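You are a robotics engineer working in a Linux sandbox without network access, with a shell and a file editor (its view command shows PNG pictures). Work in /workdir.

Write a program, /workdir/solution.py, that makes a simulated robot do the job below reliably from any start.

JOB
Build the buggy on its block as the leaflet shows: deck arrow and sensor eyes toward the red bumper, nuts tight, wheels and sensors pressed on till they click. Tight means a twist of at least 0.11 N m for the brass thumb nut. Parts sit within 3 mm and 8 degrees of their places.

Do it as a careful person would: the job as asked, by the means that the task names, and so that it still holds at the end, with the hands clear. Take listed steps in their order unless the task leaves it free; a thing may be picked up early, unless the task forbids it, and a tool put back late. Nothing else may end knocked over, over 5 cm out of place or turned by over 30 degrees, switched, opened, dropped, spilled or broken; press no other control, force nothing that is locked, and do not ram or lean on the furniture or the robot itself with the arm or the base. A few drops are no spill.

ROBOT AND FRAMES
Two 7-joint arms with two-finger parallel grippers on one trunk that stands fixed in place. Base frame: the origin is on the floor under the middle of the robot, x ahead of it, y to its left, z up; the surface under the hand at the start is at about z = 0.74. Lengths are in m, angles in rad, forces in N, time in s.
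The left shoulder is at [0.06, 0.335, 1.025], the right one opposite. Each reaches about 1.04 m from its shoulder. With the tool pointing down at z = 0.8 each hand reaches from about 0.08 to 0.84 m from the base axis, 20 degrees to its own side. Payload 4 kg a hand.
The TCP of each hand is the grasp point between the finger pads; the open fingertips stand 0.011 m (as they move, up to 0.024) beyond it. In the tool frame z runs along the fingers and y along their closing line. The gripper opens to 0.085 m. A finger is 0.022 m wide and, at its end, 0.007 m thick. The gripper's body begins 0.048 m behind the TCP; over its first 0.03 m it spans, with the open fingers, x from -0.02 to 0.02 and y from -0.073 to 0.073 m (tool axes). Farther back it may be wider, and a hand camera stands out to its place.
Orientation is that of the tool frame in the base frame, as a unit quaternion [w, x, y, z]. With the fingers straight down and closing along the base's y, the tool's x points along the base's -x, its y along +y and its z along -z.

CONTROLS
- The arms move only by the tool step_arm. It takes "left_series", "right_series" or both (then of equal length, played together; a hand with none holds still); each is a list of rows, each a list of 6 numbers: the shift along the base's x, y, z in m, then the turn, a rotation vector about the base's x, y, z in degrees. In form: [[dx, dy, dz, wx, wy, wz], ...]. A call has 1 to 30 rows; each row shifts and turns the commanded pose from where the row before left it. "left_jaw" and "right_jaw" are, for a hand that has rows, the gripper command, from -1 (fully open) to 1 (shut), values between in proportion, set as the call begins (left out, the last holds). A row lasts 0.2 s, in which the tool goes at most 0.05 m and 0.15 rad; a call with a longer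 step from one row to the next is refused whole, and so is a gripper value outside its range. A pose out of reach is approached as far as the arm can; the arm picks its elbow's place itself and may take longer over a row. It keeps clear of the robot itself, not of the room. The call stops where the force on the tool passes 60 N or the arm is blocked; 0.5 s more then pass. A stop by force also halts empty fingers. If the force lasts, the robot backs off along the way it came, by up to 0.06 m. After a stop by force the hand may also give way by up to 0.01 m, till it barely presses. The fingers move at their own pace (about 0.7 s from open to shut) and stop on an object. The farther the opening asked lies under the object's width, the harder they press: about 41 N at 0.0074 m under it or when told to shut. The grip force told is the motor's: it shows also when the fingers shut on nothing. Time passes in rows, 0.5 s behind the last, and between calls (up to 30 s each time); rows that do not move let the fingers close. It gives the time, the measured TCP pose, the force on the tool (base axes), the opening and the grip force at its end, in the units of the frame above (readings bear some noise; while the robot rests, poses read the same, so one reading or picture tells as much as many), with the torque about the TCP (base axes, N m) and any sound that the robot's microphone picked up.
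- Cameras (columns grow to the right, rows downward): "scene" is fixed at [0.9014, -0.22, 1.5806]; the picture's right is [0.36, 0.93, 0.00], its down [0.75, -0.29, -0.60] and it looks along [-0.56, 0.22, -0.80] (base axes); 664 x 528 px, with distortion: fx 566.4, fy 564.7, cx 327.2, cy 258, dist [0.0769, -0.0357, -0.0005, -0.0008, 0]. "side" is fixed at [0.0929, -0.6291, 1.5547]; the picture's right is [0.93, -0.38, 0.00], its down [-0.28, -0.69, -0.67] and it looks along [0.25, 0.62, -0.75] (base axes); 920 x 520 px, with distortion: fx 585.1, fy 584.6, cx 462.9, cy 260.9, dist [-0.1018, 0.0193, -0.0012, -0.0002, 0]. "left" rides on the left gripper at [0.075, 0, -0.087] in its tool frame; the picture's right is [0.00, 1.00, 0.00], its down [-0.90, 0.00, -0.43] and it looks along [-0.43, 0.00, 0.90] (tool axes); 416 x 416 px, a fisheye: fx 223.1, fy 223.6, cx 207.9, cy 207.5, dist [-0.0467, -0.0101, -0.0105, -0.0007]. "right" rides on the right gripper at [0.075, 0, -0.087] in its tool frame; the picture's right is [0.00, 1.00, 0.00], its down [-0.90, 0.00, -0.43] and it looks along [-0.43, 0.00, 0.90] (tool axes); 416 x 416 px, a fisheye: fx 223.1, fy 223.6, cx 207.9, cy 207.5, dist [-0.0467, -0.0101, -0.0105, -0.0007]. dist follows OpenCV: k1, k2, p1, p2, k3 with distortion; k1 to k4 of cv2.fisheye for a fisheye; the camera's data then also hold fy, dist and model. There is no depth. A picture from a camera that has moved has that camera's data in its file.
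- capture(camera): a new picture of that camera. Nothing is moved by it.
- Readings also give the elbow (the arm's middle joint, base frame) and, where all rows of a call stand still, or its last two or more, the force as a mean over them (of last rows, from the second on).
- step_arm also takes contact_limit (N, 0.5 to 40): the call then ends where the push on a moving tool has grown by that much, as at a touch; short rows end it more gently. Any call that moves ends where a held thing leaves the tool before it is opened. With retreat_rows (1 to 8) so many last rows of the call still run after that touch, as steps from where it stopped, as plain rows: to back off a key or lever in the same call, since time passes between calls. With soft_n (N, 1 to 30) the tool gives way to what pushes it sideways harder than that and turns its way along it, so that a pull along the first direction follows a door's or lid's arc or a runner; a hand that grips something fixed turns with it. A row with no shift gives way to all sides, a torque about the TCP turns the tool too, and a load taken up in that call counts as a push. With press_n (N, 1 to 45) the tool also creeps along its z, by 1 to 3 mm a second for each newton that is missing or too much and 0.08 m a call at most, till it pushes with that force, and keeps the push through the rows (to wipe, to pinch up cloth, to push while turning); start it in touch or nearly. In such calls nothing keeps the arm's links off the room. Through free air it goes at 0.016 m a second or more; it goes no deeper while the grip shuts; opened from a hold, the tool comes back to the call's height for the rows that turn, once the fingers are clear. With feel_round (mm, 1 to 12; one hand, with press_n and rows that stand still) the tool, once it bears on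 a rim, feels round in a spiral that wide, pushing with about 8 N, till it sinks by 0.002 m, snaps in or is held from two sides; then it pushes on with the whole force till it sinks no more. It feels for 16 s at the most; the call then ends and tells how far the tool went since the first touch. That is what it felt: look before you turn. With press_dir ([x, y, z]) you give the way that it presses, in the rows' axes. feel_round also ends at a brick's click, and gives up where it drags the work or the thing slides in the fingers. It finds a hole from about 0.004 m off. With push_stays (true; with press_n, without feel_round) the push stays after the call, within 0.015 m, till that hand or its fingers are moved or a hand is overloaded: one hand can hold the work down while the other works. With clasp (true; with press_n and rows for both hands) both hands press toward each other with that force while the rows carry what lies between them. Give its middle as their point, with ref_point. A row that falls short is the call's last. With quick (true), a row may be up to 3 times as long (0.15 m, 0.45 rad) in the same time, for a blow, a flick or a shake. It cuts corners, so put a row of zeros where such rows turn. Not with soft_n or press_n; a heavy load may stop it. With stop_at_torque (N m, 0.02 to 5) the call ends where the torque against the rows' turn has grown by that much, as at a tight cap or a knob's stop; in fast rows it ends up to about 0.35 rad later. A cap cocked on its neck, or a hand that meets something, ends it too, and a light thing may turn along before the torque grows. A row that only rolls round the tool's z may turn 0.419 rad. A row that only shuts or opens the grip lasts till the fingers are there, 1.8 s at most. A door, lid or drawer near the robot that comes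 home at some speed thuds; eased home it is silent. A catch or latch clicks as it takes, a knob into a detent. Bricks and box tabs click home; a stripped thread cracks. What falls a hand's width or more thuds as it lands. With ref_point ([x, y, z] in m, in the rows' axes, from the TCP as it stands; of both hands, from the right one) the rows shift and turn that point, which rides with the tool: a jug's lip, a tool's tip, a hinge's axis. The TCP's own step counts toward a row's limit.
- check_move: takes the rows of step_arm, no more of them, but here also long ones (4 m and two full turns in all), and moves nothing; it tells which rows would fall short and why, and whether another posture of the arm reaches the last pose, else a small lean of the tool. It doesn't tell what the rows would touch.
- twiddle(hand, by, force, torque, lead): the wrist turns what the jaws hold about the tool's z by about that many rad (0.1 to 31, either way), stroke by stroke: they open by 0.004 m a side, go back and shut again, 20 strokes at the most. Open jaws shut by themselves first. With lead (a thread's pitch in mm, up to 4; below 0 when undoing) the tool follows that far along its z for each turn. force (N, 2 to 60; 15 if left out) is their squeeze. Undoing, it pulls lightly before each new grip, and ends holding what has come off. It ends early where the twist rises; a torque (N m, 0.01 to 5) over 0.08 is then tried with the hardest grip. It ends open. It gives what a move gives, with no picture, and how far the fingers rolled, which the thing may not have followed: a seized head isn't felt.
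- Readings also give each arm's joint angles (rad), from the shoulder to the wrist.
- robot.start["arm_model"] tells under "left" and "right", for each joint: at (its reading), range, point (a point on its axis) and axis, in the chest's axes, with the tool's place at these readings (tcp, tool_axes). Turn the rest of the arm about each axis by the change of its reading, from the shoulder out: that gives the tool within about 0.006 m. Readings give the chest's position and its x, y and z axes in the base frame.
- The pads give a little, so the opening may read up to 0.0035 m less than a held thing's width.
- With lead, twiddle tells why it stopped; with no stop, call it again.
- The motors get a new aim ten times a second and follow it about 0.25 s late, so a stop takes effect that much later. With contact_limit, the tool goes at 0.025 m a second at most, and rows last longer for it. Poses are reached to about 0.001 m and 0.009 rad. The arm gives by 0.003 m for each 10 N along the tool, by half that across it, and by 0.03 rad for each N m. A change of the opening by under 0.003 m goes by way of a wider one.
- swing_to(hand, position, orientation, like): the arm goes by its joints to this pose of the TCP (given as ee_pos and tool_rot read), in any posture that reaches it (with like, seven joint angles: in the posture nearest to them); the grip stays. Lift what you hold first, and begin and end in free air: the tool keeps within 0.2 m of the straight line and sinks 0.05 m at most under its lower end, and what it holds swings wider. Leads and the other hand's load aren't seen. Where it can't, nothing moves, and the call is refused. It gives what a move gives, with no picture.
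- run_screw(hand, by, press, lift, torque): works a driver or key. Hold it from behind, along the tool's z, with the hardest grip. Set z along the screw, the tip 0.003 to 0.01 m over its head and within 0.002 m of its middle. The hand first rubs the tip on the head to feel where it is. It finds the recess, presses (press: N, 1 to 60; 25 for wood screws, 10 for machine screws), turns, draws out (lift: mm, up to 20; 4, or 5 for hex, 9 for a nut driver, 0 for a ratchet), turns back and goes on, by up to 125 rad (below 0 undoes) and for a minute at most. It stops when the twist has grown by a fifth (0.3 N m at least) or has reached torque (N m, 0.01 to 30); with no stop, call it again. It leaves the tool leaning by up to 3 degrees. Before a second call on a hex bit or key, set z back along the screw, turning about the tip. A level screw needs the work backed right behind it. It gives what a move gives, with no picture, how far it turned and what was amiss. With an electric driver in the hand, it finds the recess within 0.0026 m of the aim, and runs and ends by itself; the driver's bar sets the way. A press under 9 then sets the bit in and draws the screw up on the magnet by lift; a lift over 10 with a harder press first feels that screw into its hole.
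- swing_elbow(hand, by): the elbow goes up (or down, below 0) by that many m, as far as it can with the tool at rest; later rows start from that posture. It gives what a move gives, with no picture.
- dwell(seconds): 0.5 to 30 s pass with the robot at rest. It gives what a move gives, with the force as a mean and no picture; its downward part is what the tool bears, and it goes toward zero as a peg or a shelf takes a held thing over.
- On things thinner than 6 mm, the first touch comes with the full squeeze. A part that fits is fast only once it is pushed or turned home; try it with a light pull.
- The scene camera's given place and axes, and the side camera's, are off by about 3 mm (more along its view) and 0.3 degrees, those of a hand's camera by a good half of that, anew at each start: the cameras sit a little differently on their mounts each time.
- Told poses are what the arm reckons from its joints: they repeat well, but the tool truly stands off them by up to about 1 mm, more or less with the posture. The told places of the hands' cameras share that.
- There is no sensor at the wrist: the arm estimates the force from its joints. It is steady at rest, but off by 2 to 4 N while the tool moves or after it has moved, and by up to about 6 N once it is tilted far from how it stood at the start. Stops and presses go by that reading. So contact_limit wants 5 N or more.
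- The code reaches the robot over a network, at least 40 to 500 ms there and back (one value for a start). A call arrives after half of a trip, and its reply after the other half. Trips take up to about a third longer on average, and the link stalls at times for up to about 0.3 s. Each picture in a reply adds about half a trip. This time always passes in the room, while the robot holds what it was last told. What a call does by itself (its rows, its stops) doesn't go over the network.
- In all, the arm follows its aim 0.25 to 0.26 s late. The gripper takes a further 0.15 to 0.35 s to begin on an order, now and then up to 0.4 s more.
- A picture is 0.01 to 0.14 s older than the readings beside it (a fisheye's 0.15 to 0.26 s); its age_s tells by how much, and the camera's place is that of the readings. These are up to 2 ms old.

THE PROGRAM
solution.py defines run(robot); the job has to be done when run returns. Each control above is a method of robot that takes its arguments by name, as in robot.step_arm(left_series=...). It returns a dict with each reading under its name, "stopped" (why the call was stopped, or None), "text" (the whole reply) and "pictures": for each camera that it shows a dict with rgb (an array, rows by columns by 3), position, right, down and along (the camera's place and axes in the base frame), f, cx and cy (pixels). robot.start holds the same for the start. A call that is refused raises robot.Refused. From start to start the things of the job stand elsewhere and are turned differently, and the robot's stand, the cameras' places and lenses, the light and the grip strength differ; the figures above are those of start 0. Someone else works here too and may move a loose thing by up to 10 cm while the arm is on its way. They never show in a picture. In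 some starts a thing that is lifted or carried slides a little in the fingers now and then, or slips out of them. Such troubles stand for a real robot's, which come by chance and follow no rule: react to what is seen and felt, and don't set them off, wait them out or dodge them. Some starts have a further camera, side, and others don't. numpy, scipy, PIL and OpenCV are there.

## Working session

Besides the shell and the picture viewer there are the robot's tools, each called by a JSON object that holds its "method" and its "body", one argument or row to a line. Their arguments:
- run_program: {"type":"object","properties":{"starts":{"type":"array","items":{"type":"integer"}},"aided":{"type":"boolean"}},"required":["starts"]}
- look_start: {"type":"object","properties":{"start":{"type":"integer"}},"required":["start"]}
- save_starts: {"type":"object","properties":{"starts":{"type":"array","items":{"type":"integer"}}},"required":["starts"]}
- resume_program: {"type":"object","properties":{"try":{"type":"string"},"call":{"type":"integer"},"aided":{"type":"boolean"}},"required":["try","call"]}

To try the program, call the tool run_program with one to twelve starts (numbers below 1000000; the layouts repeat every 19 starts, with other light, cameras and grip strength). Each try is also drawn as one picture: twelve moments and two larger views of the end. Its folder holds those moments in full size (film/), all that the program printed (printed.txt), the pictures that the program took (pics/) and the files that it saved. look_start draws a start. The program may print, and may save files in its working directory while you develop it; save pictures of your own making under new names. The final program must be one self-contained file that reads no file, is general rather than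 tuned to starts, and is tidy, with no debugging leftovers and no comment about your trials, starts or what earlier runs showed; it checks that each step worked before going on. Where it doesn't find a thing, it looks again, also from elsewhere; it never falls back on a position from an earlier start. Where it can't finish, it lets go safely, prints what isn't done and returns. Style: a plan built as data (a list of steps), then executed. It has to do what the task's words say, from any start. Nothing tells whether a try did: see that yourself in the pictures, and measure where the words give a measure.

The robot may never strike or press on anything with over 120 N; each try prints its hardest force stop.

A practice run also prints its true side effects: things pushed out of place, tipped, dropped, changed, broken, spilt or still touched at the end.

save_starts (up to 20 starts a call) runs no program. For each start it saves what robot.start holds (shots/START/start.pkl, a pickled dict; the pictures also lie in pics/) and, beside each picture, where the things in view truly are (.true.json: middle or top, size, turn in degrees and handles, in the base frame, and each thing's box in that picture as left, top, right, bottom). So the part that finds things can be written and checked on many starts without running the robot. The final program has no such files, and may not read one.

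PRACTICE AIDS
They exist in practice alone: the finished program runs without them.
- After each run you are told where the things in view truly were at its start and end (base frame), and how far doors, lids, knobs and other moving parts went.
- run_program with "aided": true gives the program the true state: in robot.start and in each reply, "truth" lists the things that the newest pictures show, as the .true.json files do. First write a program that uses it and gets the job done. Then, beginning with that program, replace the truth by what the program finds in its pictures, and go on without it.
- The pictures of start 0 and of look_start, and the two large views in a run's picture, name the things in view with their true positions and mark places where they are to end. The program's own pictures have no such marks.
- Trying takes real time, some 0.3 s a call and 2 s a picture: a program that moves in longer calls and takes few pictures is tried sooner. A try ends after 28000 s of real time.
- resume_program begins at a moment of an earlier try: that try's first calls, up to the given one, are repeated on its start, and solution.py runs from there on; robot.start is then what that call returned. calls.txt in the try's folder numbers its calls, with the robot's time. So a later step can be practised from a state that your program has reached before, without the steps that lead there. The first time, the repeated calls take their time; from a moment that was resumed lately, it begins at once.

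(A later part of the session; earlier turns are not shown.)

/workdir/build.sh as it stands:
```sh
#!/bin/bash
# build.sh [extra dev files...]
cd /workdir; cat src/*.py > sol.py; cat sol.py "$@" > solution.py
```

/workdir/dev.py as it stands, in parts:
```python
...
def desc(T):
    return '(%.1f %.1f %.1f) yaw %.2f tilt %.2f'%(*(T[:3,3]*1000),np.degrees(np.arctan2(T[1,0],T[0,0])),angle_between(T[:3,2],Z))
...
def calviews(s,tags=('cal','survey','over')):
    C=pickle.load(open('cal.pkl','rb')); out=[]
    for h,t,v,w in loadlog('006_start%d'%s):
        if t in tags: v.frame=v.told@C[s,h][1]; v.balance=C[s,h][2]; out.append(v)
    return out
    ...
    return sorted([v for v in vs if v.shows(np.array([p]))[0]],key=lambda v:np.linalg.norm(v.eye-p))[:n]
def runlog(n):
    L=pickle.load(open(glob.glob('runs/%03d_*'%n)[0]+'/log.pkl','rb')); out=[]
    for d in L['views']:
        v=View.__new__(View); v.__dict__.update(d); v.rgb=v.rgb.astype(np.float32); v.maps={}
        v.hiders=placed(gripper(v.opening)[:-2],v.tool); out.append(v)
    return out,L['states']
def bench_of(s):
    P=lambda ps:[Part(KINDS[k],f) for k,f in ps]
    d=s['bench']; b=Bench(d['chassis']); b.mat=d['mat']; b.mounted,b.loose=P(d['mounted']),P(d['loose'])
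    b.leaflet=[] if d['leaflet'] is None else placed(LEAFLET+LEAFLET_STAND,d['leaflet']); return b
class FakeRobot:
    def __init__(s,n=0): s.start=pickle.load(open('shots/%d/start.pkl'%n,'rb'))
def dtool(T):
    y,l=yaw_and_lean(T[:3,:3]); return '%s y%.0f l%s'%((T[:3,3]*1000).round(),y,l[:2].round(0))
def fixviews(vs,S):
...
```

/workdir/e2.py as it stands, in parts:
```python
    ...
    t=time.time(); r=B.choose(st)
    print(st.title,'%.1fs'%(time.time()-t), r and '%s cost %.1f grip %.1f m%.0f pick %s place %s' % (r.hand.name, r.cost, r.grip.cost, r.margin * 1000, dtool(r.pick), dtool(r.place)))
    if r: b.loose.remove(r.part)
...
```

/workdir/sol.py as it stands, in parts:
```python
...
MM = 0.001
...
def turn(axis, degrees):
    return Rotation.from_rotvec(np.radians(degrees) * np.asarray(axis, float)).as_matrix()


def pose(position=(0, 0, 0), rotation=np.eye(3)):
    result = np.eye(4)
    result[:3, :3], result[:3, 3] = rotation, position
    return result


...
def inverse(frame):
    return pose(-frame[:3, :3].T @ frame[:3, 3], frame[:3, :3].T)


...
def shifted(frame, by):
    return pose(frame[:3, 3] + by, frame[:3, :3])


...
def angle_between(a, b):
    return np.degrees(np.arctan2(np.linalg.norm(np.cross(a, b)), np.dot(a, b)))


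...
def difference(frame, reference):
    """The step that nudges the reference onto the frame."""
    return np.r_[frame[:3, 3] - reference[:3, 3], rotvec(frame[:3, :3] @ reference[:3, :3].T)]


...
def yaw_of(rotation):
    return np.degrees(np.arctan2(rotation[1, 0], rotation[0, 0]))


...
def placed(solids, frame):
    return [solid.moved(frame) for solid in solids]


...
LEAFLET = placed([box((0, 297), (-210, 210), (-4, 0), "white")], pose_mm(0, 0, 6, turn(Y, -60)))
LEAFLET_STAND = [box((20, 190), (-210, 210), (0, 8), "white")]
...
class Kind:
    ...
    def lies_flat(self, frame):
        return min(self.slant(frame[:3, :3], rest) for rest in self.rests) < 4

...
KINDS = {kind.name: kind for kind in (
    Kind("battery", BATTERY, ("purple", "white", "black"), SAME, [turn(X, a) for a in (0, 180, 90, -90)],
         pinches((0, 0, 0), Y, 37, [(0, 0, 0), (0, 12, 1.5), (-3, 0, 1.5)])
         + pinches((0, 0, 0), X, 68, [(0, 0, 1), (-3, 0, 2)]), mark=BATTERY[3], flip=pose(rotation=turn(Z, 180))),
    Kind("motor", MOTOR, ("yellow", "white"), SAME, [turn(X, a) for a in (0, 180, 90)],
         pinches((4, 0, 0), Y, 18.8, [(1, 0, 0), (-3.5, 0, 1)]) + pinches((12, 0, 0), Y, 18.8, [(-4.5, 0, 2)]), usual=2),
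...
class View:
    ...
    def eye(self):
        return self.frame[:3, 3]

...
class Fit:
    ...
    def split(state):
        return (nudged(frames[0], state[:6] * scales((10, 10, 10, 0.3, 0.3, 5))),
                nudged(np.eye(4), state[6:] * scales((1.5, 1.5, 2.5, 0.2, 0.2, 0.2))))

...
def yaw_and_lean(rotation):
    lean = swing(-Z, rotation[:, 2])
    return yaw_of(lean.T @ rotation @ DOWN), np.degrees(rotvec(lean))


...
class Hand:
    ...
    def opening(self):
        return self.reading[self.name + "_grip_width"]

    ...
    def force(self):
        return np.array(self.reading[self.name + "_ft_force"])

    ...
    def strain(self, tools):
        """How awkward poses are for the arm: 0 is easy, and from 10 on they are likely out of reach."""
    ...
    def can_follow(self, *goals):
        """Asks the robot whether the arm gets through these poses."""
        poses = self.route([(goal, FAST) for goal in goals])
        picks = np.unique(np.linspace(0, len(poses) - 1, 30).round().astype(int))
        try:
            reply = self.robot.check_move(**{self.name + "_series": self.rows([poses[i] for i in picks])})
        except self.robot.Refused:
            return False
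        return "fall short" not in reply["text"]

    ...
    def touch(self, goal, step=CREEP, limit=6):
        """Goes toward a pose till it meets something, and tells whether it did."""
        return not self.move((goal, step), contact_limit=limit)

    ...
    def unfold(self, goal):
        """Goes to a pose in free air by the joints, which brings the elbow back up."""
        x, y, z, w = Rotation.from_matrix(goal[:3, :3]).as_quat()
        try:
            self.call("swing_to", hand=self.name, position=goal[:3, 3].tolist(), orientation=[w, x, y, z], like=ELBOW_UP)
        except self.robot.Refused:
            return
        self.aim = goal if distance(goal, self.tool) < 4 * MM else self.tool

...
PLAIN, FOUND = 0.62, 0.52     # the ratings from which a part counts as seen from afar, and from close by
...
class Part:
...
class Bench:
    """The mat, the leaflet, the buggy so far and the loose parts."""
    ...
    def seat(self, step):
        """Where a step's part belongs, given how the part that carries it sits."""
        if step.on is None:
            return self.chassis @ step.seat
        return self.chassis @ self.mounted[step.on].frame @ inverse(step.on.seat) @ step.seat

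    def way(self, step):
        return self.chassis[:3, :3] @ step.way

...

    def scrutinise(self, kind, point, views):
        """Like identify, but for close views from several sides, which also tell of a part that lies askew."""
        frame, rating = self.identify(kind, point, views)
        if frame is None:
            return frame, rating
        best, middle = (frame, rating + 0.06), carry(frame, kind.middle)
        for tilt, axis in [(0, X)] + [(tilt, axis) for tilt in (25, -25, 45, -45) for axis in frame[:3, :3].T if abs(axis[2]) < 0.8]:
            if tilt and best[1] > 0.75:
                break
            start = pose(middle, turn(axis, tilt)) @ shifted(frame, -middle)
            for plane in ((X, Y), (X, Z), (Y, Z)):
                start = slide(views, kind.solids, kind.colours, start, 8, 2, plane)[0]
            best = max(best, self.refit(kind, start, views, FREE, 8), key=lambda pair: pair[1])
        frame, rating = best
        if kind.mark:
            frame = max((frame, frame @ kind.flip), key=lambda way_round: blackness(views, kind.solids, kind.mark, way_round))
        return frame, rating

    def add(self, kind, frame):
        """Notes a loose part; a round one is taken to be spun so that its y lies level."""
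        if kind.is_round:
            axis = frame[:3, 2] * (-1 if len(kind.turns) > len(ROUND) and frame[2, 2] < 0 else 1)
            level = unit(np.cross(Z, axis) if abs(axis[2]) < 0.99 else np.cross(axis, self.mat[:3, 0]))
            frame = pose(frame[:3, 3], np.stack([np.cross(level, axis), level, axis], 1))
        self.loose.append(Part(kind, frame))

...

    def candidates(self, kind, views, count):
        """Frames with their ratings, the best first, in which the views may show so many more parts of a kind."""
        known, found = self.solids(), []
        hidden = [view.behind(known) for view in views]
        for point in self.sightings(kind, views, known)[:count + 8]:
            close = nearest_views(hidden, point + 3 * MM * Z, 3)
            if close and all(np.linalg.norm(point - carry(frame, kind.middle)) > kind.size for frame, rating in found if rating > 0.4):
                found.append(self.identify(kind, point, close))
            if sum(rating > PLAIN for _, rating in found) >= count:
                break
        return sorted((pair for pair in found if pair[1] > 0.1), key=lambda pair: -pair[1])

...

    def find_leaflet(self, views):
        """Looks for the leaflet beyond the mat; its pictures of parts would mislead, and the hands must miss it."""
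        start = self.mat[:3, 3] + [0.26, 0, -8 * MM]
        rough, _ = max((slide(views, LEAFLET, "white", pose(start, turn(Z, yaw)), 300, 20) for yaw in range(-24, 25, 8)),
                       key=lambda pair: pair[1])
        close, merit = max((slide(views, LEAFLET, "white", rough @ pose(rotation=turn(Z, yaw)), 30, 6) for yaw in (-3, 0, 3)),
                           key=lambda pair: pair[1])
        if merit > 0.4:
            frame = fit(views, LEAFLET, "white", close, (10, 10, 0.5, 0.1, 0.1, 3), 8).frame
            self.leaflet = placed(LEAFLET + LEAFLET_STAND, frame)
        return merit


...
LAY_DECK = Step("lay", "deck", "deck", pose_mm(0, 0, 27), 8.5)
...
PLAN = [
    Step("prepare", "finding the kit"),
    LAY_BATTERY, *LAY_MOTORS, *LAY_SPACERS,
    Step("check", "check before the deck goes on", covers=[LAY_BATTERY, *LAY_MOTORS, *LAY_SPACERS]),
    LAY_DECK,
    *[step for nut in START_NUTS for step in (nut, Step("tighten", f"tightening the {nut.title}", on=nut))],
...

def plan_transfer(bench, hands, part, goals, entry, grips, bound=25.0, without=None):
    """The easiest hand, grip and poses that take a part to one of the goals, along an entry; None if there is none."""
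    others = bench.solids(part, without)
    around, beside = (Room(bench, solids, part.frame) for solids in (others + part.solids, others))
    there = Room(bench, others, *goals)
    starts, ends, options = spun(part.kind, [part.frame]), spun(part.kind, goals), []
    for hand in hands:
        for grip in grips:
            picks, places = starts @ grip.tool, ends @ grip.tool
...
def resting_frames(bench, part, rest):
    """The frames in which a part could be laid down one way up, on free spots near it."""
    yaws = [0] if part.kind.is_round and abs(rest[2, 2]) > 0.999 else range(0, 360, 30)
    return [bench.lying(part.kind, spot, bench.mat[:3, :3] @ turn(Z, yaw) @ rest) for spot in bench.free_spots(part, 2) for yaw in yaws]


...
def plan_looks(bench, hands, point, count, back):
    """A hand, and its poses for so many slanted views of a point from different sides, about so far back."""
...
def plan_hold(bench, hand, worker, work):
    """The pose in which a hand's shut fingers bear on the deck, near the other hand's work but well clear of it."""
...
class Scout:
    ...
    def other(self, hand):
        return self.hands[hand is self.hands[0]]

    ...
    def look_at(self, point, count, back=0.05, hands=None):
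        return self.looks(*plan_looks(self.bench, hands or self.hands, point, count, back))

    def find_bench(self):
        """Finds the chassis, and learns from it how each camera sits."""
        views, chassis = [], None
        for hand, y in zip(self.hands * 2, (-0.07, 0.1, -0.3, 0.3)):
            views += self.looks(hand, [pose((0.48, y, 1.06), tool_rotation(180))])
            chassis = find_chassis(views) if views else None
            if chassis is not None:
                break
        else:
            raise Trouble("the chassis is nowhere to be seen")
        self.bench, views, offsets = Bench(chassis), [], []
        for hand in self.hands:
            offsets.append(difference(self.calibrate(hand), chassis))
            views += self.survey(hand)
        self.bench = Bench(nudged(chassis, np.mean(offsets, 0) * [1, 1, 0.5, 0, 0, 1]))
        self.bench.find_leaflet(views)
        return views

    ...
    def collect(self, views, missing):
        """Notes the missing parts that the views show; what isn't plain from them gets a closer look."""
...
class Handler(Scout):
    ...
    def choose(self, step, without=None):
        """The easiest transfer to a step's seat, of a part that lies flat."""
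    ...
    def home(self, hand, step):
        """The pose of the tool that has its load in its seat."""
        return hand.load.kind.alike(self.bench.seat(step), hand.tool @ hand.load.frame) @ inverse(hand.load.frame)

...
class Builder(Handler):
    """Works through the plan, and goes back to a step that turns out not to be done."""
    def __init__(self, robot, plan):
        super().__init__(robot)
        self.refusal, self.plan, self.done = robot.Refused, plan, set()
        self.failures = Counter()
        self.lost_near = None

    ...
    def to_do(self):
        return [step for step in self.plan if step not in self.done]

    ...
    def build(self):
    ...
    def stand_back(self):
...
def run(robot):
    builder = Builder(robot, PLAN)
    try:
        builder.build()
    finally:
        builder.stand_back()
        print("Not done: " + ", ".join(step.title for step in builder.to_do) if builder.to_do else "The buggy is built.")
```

```bash
cd /workdir && cat > t_dev.py <<'E'


# ======== development wrapper
import pickle, time, traceback, base64, zlib, inspect, builtins
np.set_printoptions(precision=2, suppress=True, linewidth=200)
STATE = None
VIEWS, LINES, STATES, TRUTHS = [], [], {}, []
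def log(*a): LINES.append(' '.join(map(str, a)))
def print(*a): log('!!', *a); builtins.print(*a)
def mm(v): return np.round(np.asarray(v) * 1000, 1)
def dsc(T): return None if T is None else '(%.1f %.1f %.1f) yaw %.1f tilt %.1f' % (*(T[:3, 3] * 1000), yaw_of(T), angle_between(T[:3, 2], Z))
def dtool(T):
    y, l = yaw_and_lean(T[:3, :3]); return '%s y%.0f l%s' % (mm(T[:3, 3]), y, l[:2].round(0))
def dstep(d, axes=np.eye(3)): return '%s mm %s deg' % (mm(d[:3] @ axes), np.degrees(d[3:] @ axes).round(1))
def doff(a, b, axes=np.eye(3)): return dstep(difference(a, b), axes)
def fmt(x):
    if isinstance(x, np.ndarray): return dsc(x) if x.shape == (4, 4) else dstep(x) if x.shape == (6,) else str(mm(x)) if x.shape == (3,) else str(x)
    return '%.2f' % x if isinstance(x, float) else str(x)
def DEBUG(*a): log('    ?', *map(fmt, a))
class Logged:
    def __init__(self, robot, n=0):
        self.robot, self.start, self.Refused, self.n, self.t = robot, robot.start, robot.Refused, n, robot.start.get('time', 0)
        self.truth = robot.start.get('truth')
    def __getattr__(self, name):
        def f(**k):
            self.n += 1
            try: r = getattr(self.robot, name)(**k)
            except self.Refused as e:
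                log('  #%d %s REFUSED %s' % (self.n, name, str(e)[:300])); raise
            self.t = r.get('time', self.t)
            if name == 'capture':
                self.truth = r.get('truth'); TRUTHS.append((self.n, self.truth))
            elif name == 'check_move':
                if 'fall short' in r['text']: log('  #%d check: %s' % (self.n, r['text'][:250].replace('\n', ' ')))
            else:
                h = k.get('hand') or ('left' if 'left_series' in k else 'right')
                o = ' '.join('%s=%s' % (a.replace(h + '_', '').replace('contact_', ''), np.round(b, 2).tolist() if not isinstance(b, (str, bool)) else b) for a, b in k.items() if 'series' not in a and a not in ('hand', 'like', 'orientation'))
                rest = [l for l in r['text'].split('\n') if l.strip() and not re.match(r'(left_|right_|time|chest|stopped|left joints|right joints|truth)', l)]
                log('  #%d t%.0f %s %s n%d %s -> %s w%.1f F%s %s %s' % (self.n, self.t, name[:5], h[0], len(k.get(h + '_series', [])), o, mm(r[h + '_ee_pos']), r[h + '_grip_width'] * 1000,
                      np.round(r[h + '_ft_force'], 1), 'STOP ' + r['stopped'][:90] if r['stopped'] else '', ' | '.join(rest)[:300]))
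                self.last = r
            return r
        return f
def wrap(owner, name, after=None, before=None):
    old = getattr(owner, name) if not isinstance(owner, dict) else owner[name]
    def new(*a, **k):
        b = before(*a, **k) if before else None
        t = time.process_time(); r = old(*a, **k)
        if after: after(r, b, time.process_time() - t, *a, **k)
        return r
    if isinstance(owner, dict): owner[name] = new
    else: setattr(owner, name, new)
def pack(p): return p and (p.kind.name, p.frame)
def unpack(p): return p and Part(KINDS[p[0]], p[1])
def freeze(B):
    b = B.bench
    return dict(n=B.hands[0].robot.n, t=B.hands[0].robot.t, done=sorted(PLAN.index(s) for s in B.done), surveys=B.surveys, origin=B.origin, lost_near=B.lost_near,
                failures={PLAN.index(s): n for s, n in B.failures.items()},
                bench=b and dict(chassis=b.chassis, mat=b.mat, leaflet=b.leaflet[0].frame @ inverse(LEAFLET[0].frame) if b.leaflet else None,
                                 mounted={PLAN.index(s): pack(p) for s, p in b.mounted.items()}, loose=[pack(p) for p in b.loose]),
                hands=[dict(aim=h.aim, mount=h.mount, balance=h.balance, parked=h.parked, refused=list(h.refused), misplacings=h.misplacings[-40:], load=pack(h.load), load_width=h.load_width) for h in B.hands])
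def bench_of(s):
    d = s['bench']; b = Bench(d['chassis']); b.mat = d['mat']; b.loose = [unpack(p) for p in d['loose']]
    b.mounted = {PLAN[i]: unpack(p) for i, p in d['mounted'].items()} if isinstance(d['mounted'], dict) else {}
    b.leaflet = [] if d['leaflet'] is None else placed(LEAFLET + LEAFLET_STAND, d['leaflet']); return b
def thaw(B, s):
    B.bench = s['bench'] and bench_of(s)
    B.done = {PLAN[i] for i in s.get('done', [])}; B.surveys, B.origin, B.lost_near = s.get('surveys', 0), s.get('origin'), s.get('lost_near')
    B.failures = Counter({PLAN[i]: n for i, n in s.get('failures', {}).items()})
    for h, d in zip(B.hands, s['hands']):
        h.__dict__.update(d); h.load = unpack(d['load'])
def keep(B, tag):
    while tag in STATES: tag += '+'
    STATES[tag] = freeze(B); log('STATE', tag, 'call', STATES[tag]['n'], 't %.1f' % STATES[tag]['t'])
def true_near(B, point, name=''):
    things = [t for t in B.hands[0].robot.truth or [] if name in t['name'] and 'centre' in t]
    if things:
        t = min(things, key=lambda t: np.linalg.norm(np.array(t['centre']) - point))
        return 'TRUE %s %s off %s yaw %s tilt %s' % (t['name'][-12:], mm(t['centre']), mm(np.array(t['centre']) - point), t.get('yaw'), t.get('tilt'))
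    return ''
def instrument(B):
    def looked(v, b, t, h, *a):
        tag = [f.function for f in inspect.stack(0)[2:9] if f.function not in ('new', 'look', '<listcomp>')]
        VIEWS.append(dict(n=h.robot.n, hand=h.name, tag=tag, rgb=v.rgb.astype(np.uint8), told=v.told, frame=v.frame, focal=v.focal, centre=v.centre, lens=v.lens, balance=v.balance, tool=h.tool, opening=h.opening, state=freeze(B)))
        log('  #%d look %d %s %s' % (h.robot.n, len(VIEWS) - 1, '<'.join(tag[:3]), dtool(h.tool)))
    wrap(Hand, 'look', looked)
    wrap(globals(), 'plan_transfer', lambda r, b, t, bench, hands, part, *a, **k: log(' plan %s %s %.1fs' % (part.kind.name, dsc(part.frame), t), r and '%s cost %.1f grip %.1f m%.0f pick %s place %s' % (r.hand.name, r.cost, r.grip.cost, r.margin / MM, dtool(r.pick), dtool(r.place))))
    wrap(Bench, 'track', lambda r, b, t, s, *a: log(' buggy', r, doff(s.chassis, b), dsc(s.chassis), '%.1fs' % t), lambda s, *a: s.chassis.copy())
    wrap(Builder, 'calibrate', lambda r, b, t, s, h: log(' calibrated', dsc(r), doff(h.mount, np.eye(4)), h.balance))
    wrap(Builder, 'insert', lambda r, b, t, s, h, st, *a: log(' inserted', h.load and doff(h.tool, s.home(h, st))), lambda s, h, st, *a: keep(s, 'i%d' % PLAN.index(st)))
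    wrap(Bench, 'candidates', lambda r, b, t, s, k, v, n, *a: log(' candidates', k.name, n, '%.1fs' % t))
    wrap(Bench, 'scrutinise', lambda r, b, t, s, k, *a: log(' scrutinised', k.name, '%.1fs' % t))
    wrap(Bench, 'find_leaflet', lambda r, b, t, s, v: log(' leaflet', r, s.leaflet and dsc(s.leaflet[0].frame)))
    def done(r, b, t, s, st):
        p = st.seat is not None and s.bench.seat(st)[:3, 3]
        log('DONE', st.title, 't%.0f' % s.hands[0].robot.t, true_near(s, p, st.kind) if st.seat is not None else '')
    for action in {st.action for st in PLAN}:
        wrap(Builder, action, done, lambda s, st: (keep(s, 's%d' % PLAN.index(st)), log('STEP', PLAN.index(st), st.title)))
    wrap(Builder, 'recover', None, lambda s: keep(s, 'r%d' % PLAN.index(s.to_do[0])))
def main(B):
    try: B.build()
    finally:
        B.stand_back(); print('Not done: ' + ', '.join(step.title for step in B.to_do) if B.to_do else 'The buggy is built.')
def run(robot):
    state = pickle.loads(zlib.decompress(base64.b64decode(STATE))) if STATE else None
    B = Builder(Logged(robot, state['n'] if state else 0), PLAN)
    if state: thaw(B, state)
    instrument(B)
    try: main(B)
    except Exception: print(traceback.format_exc()[-1500:])
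    finally:
        keep(B, 'end'); builtins.print('calls', STATES['end']['n'], 't', round(STATES['end']['t']), 'cpu', round(time.process_time()))
        open('detail.txt', 'w').write('\n'.join(LINES) + '\n')
        pickle.dump(dict(views=VIEWS, states=STATES, truths=TRUTHS), open('log.pkl', 'wb'))
E
python - <<'E'
import re
s=open('dev.py').read()
a=s.index('def bench_of(s):'); b=s.index('class FakeRobot')
s=s[:a]+'''def unpack(p): return p and Part(KINDS[p[0]], p[1])
def bench_of(s):
    d = s['bench']; b = Bench(d['chassis']); b.mat = d['mat']; b.loose = [unpack(p) for p in d['loose']]
    b.mounted = {PLAN[i]: unpack(p) for i, p in d['mounted'].items()} if isinstance(d['mounted'], dict) else {}
    b.leaflet = [] if d['leaflet'] is None else placed(LEAFLET + LEAFLET_STAND, d['leaflet']); return b
def mm(v): return np.round(np.asarray(v) * 1000, 1)
def dstep(d, axes=np.eye(3)): return '%s mm %s deg' % (mm(d[:3] @ axes), np.degrees(d[3:] @ axes).round(1))
def doff(a, b, axes=np.eye(3)): return dstep(difference(a, b), axes)
def fmt(x):
    if isinstance(x, np.ndarray): return desc(x) if x.shape == (4, 4) else dstep(x) if x.shape == (6,) else str(mm(x)) if x.shape == (3,) else str(x)
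    return '%.2f' % x if isinstance(x, float) else str(x)
def debug_on():
    import sol; sol.DEBUG=lambda *a: print('    ?',*map(fmt,a))
'''+s[b:]
s=s.replace("def runlog(n):\n    L=pickle.load(open(glob.glob('runs/%03d_*'%n)[0]+'/log.pkl','rb'))","def rundir(n,s=None): return glob.glob('runs/%03d_start%s'%(n,'*' if s is None else s))[0]\ndef runlog(n,s=None):\n    L=pickle.load(open(rundir(n,s)+'/log.pkl','rb'))")
open('dev.py','w').write(s)
E
cat > resume.py <<'E'
import sys,pickle,glob,base64,zlib
d=glob.glob('runs/%03d_start%s'%(int(sys.argv[1]),sys.argv[3] if len(sys.argv)>3 else '*'))[0]; s=pickle.load(open(d+'/log.pkl','rb'))['states'][sys.argv[2]]
open('t_state.py','w').write('STATE = %r\n'%base64.b64encode(zlib.compress(pickle.dumps(s))).decode())
print(d,'call',s['n'],'t',s['t']); print([l for l in open(d+'/calls.txt') if l.split()[0]==str(s['n'])])
E
./build.sh; cat > f1.py <<'E'
from dev import *
import sol,time,sys
C=pickle.load(open('cal.pkl','rb'))
COUNTS=dict(deck=1,motor=4,battery=1,wheel=4,scanner=1,sonar=1,nut=4,spacer=4)
for s in map(int,sys.argv[1:]):
    vs=calviews(s,('survey',)); T=C[s,'right'][0]; B=Bench(pose([*T[:2,3],0.775],turn(Z,yaw_of(T))))
    t=time.time(); print('START',s,len(vs),B.find_leaflet(vs),round(time.time()-t,1))
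    for k,n in COUNTS.items():
        t=time.time(); c=B.candidates(KINDS[k],vs,n); print(k,round(time.time()-t,1))
        m=n
        for f,r in c[:n+3]:
            ok=m and r>PLAIN and KINDS[k].lies_flat(f)
            print('    ',desc(f),round(r,2),'*' if ok else '')
            if ok: B.add(KINDS[k],f); m-=1
E
python f1.py 2 5
```

```text
START 2 8 0.6233764880614755 0.6
deck 1.1
     (490.6 -301.2 765.9) yaw -90.09 tilt 0.02 0.85 *
motor 3.6
     (522.2 108.9 759.0) yaw -91.35 tilt 0.01 0.78 *
     (521.7 214.5 759.0) yaw 90.93 tilt 179.99 0.76 *
     (468.8 108.9 759.0) yaw -88.99 tilt 179.99 0.73 *
     (468.7 214.4 759.0) yaw 88.32 tilt 0.01 0.72 *
battery 1.3
     (364.5 296.2 755.3) yaw -96.77 tilt 7.38 0.72 
wheel 3.7
     (610.9 -347.9 777.9) yaw -178.67 tilt 90.01 0.76 *
     (610.7 211.7 777.8) yaw -178.26 tilt 90.01 0.69 *
     (611.3 116.3 777.8) yaw 179.99 tilt 90.01 0.67 *
     (611.4 -253.2 777.8) yaw -179.02 tilt 90.01 0.62 *
scanner 2.5
     (673.0 -6.4 751.0) yaw -154.05 tilt 2.47 0.53 
sonar 2.0
     (327.3 -217.1 759.1) yaw 21.67 tilt 90.86 0.51 
nut 3.9
     (355.7 -291.4 753.0) yaw -90.06 tilt 0.00 0.8 *
     (674.9 -101.0 745.0) yaw -90.17 tilt 0.00 0.8 *
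     (444.6 -153.8 753.0) yaw -89.96 tilt 0.00 0.67 *
     (461.5 -63.0 753.0) yaw -90.08 tilt 0.00 0.35 
spacer 4.8
     (311.8 -144.4 751.5) yaw -90.07 tilt 0.00 0.61 
     (317.3 162.7 751.5) yaw -90.09 tilt 0.00 0.55 
     (305.6 -329.9 751.5) yaw -90.09 tilt 0.00 0.49 
     (675.0 -252.2 751.5) yaw -90.08 tilt 0.00 0.46 
     (460.2 -63.0 759.5) yaw -90.10 tilt 0.00 0.43 
     (363.6 321.4 746.0) yaw 175.53 tilt 90.00 0.34 
     (693.6 -11.4 751.5) yaw -90.08 tilt 0.00 0.34 
START 5 8 0.8723562562894953 0.5
deck 1.0
     (489.2 -302.1 766.1) yaw -89.93 tilt 0.03 0.84 *
motor 3.4
     (521.2 108.7 759.0) yaw -90.60 tilt 0.00 0.83 *
     (521.2 214.4 759.0) yaw 91.17 tilt 180.00 0.79 *
     (468.0 214.3 759.0) yaw 89.29 tilt 0.00 0.76 *
     (468.0 108.6 759.0) yaw -88.99 tilt 179.99 0.75 *
battery 0.9
     (409.2 334.2 749.5) yaw -83.26 tilt 0.00 0.73 *
wheel 10.8
     (609.0 -348.6 777.9) yaw 1.13 tilt 89.99 0.71 *
     (609.9 211.6 777.8) yaw -178.35 tilt 90.01 0.7 *
     (610.2 -253.5 777.8) yaw -178.47 tilt 90.01 0.66 *
     (610.4 116.4 777.8) yaw 179.85 tilt 90.01 0.62 
     (265.7 140.2 769.9) yaw -90.38 tilt 90.00 0.2 
     (277.1 46.5 769.8) yaw 179.21 tilt 90.00 0.19 
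     (607.5 277.8 777.8) yaw -68.23 tilt 90.00 0.17 
scanner 1.9
     (596.4 284.8 749.0) yaw -89.95 tilt 0.00 0.68 *
sonar 1.7
     (595.9 -183.4 760.0) yaw -152.77 tilt 90.00 0.54 
nut 1.9
     (634.7 -150.5 753.0) yaw -89.83 tilt 0.00 0.73 *
     (366.9 -243.8 753.0) yaw -89.85 tilt 0.00 0.67 *
     (361.2 -352.0 753.0) yaw -89.86 tilt 0.00 0.66 *
     (425.8 -451.8 745.0) yaw -89.87 tilt 0.00 0.64 *
spacer 4.6
     (444.5 -7.4 759.5) yaw -89.82 tilt 0.00 0.81 *
     (419.7 95.3 759.5) yaw -89.89 tilt 0.00 0.79 *
     (312.6 -25.8 751.5) yaw -89.88 tilt 0.00 0.57 
     (313.5 -173.8 749.4) yaw 10.11 tilt 84.39 0.43 
     (280.2 -477.1 746.0) yaw 90.81 tilt 90.00 0.18 
     (278.8 -268.9 751.5) yaw -89.89 tilt 0.00 0.17 
     (614.0 107.5 754.0) yaw -87.22 tilt 90.00 0.17 
```

```bash
cd /workdir && python -m pyflakes sol.py 2>&1 | head; python resume.py 8 end; cat > t_main.py <<'E'
plain_main = main
def main(B):
    b=B.bench
    b.chassis=pose((.4302,.0275,.7752),turn(Z,-93.6))
    B.done=set(PLAN[:PLAN.index(LAY_DECK)+1])
    b.mounted={s:Part(KINDS[s.kind],s.seat) for s in PLAN if s in B.done and s.kind}
    b.loose=[p for p in b.loose if p.kind.name not in('scanner','sonar')]
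    for h in B.hands: h.misplacings=[]; h.aim=h.tool
    log([(p.kind.name,dsc(p.frame)) for p in b.loose])
    B.collect(B.look_at(np.array([.2247,-.0419,.76]),2,0.12)+B.look_at(np.array([.5903,-.2844,.75]),2,0.12),B.missing)
    plain_main(B)
E
cat > fake.py <<'E'
"kinematic fake robot for flow tests (no vision)"
from dev import *
import sol
vs,S=runlog(8); b=bench_of(S['end']); b.chassis=pose((.4302,.0275,.7752),turn(Z,-93.6))
B=Builder(FakeRobot(),PLAN); B.bench=b
B.done=set(PLAN[:PLAN.index(LAY_DECK)+1])
b.mounted={s:Part(KINDS[s.kind],s.seat) for s in PLAN if s in B.done and s.kind}
b.loose=[p for p in b.loose if p.kind.name not in('scanner','sonar')]
b.add(KINDS['scanner'],pose((.2247,-.0419,.7566))); b.add(KINDS['sonar'],pose((.5903,-.2844,.7462),turn(Z,170.4)@turn(Y,53.5)))
print([(p.kind.name,desc(p.frame)) for p in b.loose])
import time
for step in B.to_do:
    if not step.kind: continue
    t0=time.time(); tr=B.choose(step)
    if not tr:
        print(step.title,None)
        part=[p for p in b.loose if p.kind.name==step.kind][0]
        for rest in part.kind.rests:
            goals=resting_frames(b,part,rest); tr=plan_transfer(b,B.hands,part,goals,-20*MM*Z,part.kind.grips)
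            print('  aside',tr and (tr.hand.name,tr.cost,dtool(tr.pick),dtool(tr.place)),time.time()-t0)
        continue
    h=tr.hand; print(step.title,h.name,round(tr.cost,1),tr.grip.cost,dtool(tr.pick),dtool(tr.place),round(time.time()-t0,1))
    b.loose.remove(tr.part)
    if step.kind=='wheel':
        h.load=Part(tr.part.kind,inverse(tr.grip.tool)); h.reading=dict(h.reading); h.reading[h.name+'_grip_width']=.06
        t=plan_hold(b,B.other(h),h,[tr.place,shifted(tr.place,-b.way(step)*.028)]); print('   hold',dtool(t),B.other(h).strain(t),round(time.time()-t0,1)); h.load=None
    b.mounted[step]=Part(KINDS[step.kind],step.seat)
for p in ([.2247,-.0419,.76],[.5903,-.2844,.75],[.43,.03,.8],[.69,.3,.75],[.25,-.5,.75]):
  for back in (.05,.12):
    t0=time.time(); h,ts=plan_looks(b,B.hands,np.array(p),3,back); print(p,h and h.name,[dtool(t) for t in ts],round(time.time()-t0,1))
E
python fake.py
```

```text
python3.13: No module named pyflakes
runs/008_start0 call 309 t 676.2
['309 676.6 s capture\n']Traceback (most recent call last):
  File "/workdir/fake.py", line 5, in <module>
    B=Builder(FakeRobot(),PLAN); B.bench=b
  File "/workdir/sol.py", line 1649, in __init__
    self.refusal, self.plan, self.done = robot.Refused, plan, set()
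                                         ^^^^^^^^^^^^^
AttributeError: 'FakeRobot' object has no attribute 'Refused'
```

```bash
cd /workdir && sed -i 's/^class FakeRobot:/class FakeRobot:\n    class Refused(Exception): pass/' dev.py && python fake.py
```

```text
[('wheel', '(510.0 -153.8 777.9) yaw 0.38 tilt 89.99'), ('wheel', '(509.7 216.6 777.8) yaw -0.05 tilt 89.99'), ('wheel', '(509.6 311.5 777.8) yaw 0.44 tilt 90.00'), ('wheel', '(510.0 -248.8 777.9) yaw -0.38 tilt 90.00'), ('nut', '(466.8 -275.5 752.9) yaw -89.99 tilt 0.01'), ('nut', '(243.3 -305.6 752.9) yaw -89.99 tilt 0.01'), ('nut', '(596.6 -123.9 744.9) yaw -89.99 tilt 0.01'), ('nut', '(477.4 -352.8 744.9) yaw -89.99 tilt 0.01'), ('scanner', '(224.7 -41.9 756.6) yaw -89.99 tilt 0.00'), ('sonar', '(590.3 -284.4 746.2) yaw 170.40 tilt 53.50')]
front left nut right 0.3 0.0 [ 597. -124.  766.] y-135 l[-0.  0.] [461. -61. 828.] y-139 l[ 0. -0.] 0.4
front right nut right 0.3 0.0 [ 467. -275.  774.] y-165 l[-0.  0.] [389. -56. 828.] y-139 l[ 0. -0.] 0.4
rear left nut right 0.3 0.0 [ 477. -353.  766.] y-180 l[-0.  0.] [472. 111. 828.] y-139 l[ 0. -0.] 0.3
rear right nut left 2.4 0.0 [ 243. -306.  774.] y105 l[-0.  0.] [400. 116. 828.] y146 l[0. 0.] 0.4
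front left wheel right 1.5 0.5 [ 508. -154.  785.] y-180 l[-0. 15.] [497. -38. 794.] y-4 l[ -1. -15.] 2.0
   hold [399.  97. 829.] y-135 l[-32.  -0.] 1.1379789778121205 2.1
front right wheel right 0.1 0.0 [ 510. -249.  784.] y180 l[-0. -0.] [358. -30. 793.] y176 l[ 0. -0.] 0.2
   hold [476.  90. 829.] y180 l[-26.  18.] 1.1399943020552779 0.2
rear left wheel left 2.3 0.0 [511. 217. 784.] y180 l[ 0. 15.] [501.  88. 792.] y0 l[-30. -14.] 1.4
   hold [394.   2. 829.] y-135 l[20.  0.] 0.5465585724968343 2.5
rear right wheel left 0.0 0.0 [510. 311. 784.] y-180 l[ 0. -0.] [366.  93. 793.] y176 l[ 0. -0.] 0.2
   hold [464.  -7. 829.] y135 l[32.  0.] 1.14678857536186 0.2
sonar None
  aside ('right', np.float64(2.225262891390658), '[ 585. -284.  768.] y170 l[ 4. 21.]', '[ 595. -328.  767.] y-120 l[13. -7.]') 0.45239758491516113
  aside None 0.5785160064697266
scanner left 0.0 0.0 [225. -42. 781.] y120 l[0. 0.] [431.  45. 853.] y146 l[0. 0.] 0.1
[0.2247, -0.0419, 0.76] left ['[208. -42. 807.] y0 l[  0. -20.]', '[233. -57. 807.] y120 l[17. 10.]', '[233. -27. 807.] y-120 l[-17.  10.]'] 0.3
[0.2247, -0.0419, 0.76] left ['[184. -42. 873.] y0 l[  0. -20.]', '[245. -77. 873.] y120 l[17. 10.]', '[245.  -6. 873.] y-120 l[-17.  10.]'] 0.3
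[0.5903, -0.2844, 0.75] right ['[ 577. -308.  825.] y60 l[ 17. -10.]', '[ 618. -284.  825.] y180 l[ 0. 20.]', '[ 577. -261.  825.] y-60 l[-17. -10.]'] 0.1
[0.5903, -0.2844, 0.75] right ['[ 570. -320.  863.] y60 l[ 17. -10.]', '[ 590. -284.  870.] y180 l[0. 0.]', '[ 570. -249.  863.] y-60 l[-17. -10.]'] 0.1
[0.43, 0.03, 0.8] left ['[404.  21. 875.] y20 l[  7. -19.]', '[443.  19. 847.] y140 l[13. 15.]', '[433.  47. 847.] y-100 l[-20.   3.]'] 0.6
[0.43, 0.03, 0.8] left ['[391.  16. 913.] y20 l[  7. -19.]', '[461.   4. 913.] y140 l[13. 15.]', '[437.  70. 913.] y-100 l[-20.   3.]'] 0.3
[0.69, 0.3, 0.75] left ['[685. 327. 825.] y100 l[-20.  -3.]', '[676. 324. 825.] y-60 l[-17. -10.]', '[669. 318. 825.] y-40 l[-13. -15.]'] 0.1
[0.69, 0.3, 0.75] left ['[697. 340. 863.] y80 l[-20.   3.]', '[649. 300. 863.] y180 l[ -0. -20.]', '[659. 326. 863.] y-40 l[-13. -15.]'] 0.1
[0.25, -0.5, 0.75] right ['[ 229. -518.  825.] y40 l[ 13. -15.]', '[ 271. -518.  825.] y140 l[13. 15.]', '[ 264. -476.  825.] y-120 l[-17.  10.]'] 0.0
[0.25, -0.5, 0.75] right ['[ 250. -500.  870.] y20 l[0. 0.]', '[ 281. -526.  863.] y140 l[13. 15.]', '[ 250. -500.  870.] y-100 l[0. 0.]'] 0.0
```

```bash
cd /workdir && ./build.sh t_dev.py t_state.py t_main.py && python -c "import solution"
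```

```text
(no output)
```

{"method": "resume_program", "body": {
  "try": "008_start0",
  "call": 309,
  "aided": true
}}

```text
start 0: the program ran to its end; ended at 2009 s after 380 calls; force stops 0; side effects: none; picture: runs/013_start0/film.png
truly, at the start (base frame, m): purple drive battery middle [0.343, 0.095, 0.757], turned -138.0 degrees; yellow gear motor middle [0.361, 0.209, 0.759], turned 90.0 degrees; white deck spacer middle [0.279, -0.005, 0.759], turned 147.0 degrees; yellow gear motor middle [0.429, 0.209, 0.759], turned 90.0 degrees; white deck spacer middle [0.231, -0.103, 0.759], turned 84.0 degrees; yellow gear motor middle [0.361, 0.315, 0.759], turned -90.0 degrees; white deck spacer middle [0.508, -0.073, 0.759], turned 5.0 degrees; yellow gear motor middle [0.429, 0.315, 0.759], turned -90.0 degrees; white deck spacer middle [0.402, 0.155, 0.759], turned -139.0 degrees; orange buggy deck middle [0.39, -0.202, 0.776], turned -90.0 degrees; white-rimmed road wheel middle [0.512, 0.216, 0.778], turned -90.0 degrees; white-rimmed road wheel middle [0.512, 0.311, 0.778], turned -90.0 degrees; white-rimmed road wheel middle [0.512, -0.154, 0.778], turned -90.0 degrees; white-rimmed road wheel middle [0.512, -0.249, 0.778], turned -90.0 degrees; brass thumb nut middle [0.597, -0.124, 0.745], turned 77.0 degrees; brass thumb nut middle [0.244, -0.305, 0.753], turned 5.0 degrees
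truly, at the end (base frame, m): yellow gear motor middle [0.389, -0.011, 0.786], turned 90.0 degrees; white deck spacer middle [0.4, -0.056, 0.786], turned 172.0 degrees; yellow gear motor middle [0.484, -0.011, 0.786], turned 90.0 degrees; yellow gear motor middle [0.39, 0.07, 0.786], turned -91.0 degrees; white deck spacer middle [0.472, -0.057, 0.786], turned -39.0 degrees; yellow gear motor middle [0.485, 0.069, 0.786], turned -91.0 degrees; white deck spacer middle [0.474, 0.115, 0.786], turned -114.0 degrees; orange buggy deck middle [0.437, 0.029, 0.812], turned -91.0 degrees; white-rimmed road wheel middle [0.513, 0.215, 0.778], turned -90.0 degrees; white-rimmed road wheel middle [0.512, 0.311, 0.778], turned -90.0 degrees; white-rimmed road wheel middle [0.504, -0.033, 0.786], turned 90.0 degrees; white-rimmed road wheel middle [0.486, -0.172, 0.761], turned 177.0 degrees; brass thumb nut middle [0.472, -0.057, 0.806], turned 64.0 degrees; brass thumb nut middle [0.402, 0.116, 0.806], turned 6.0 degrees; brass thumb nut middle [0.474, 0.115, 0.806], turned 102.0 degrees; brass thumb nut middle [0.4, -0.056, 0.806], turned 17.0 degrees
rear right nut: the left arm can't get there
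front left wheel: the wheel isn't where it was
front right wheel: the wheel slipped out of the fingers
front right wheel: no hand can hold the buggy down
front right wheel: no hand can hold the buggy down
front right wheel: no hand can hold the buggy down
front right wheel: no hand can hold the buggy down
front right wheel: no hand can hold the buggy down
front right wheel: no hand can hold the buggy down
front right wheel: no hand can hold the buggy down
Not done: front right wheel, rear left wheel, rear right wheel, setting the buggy straight on its block, sonar, scanner, last check
calls 689 t 2008 cpu 67
```

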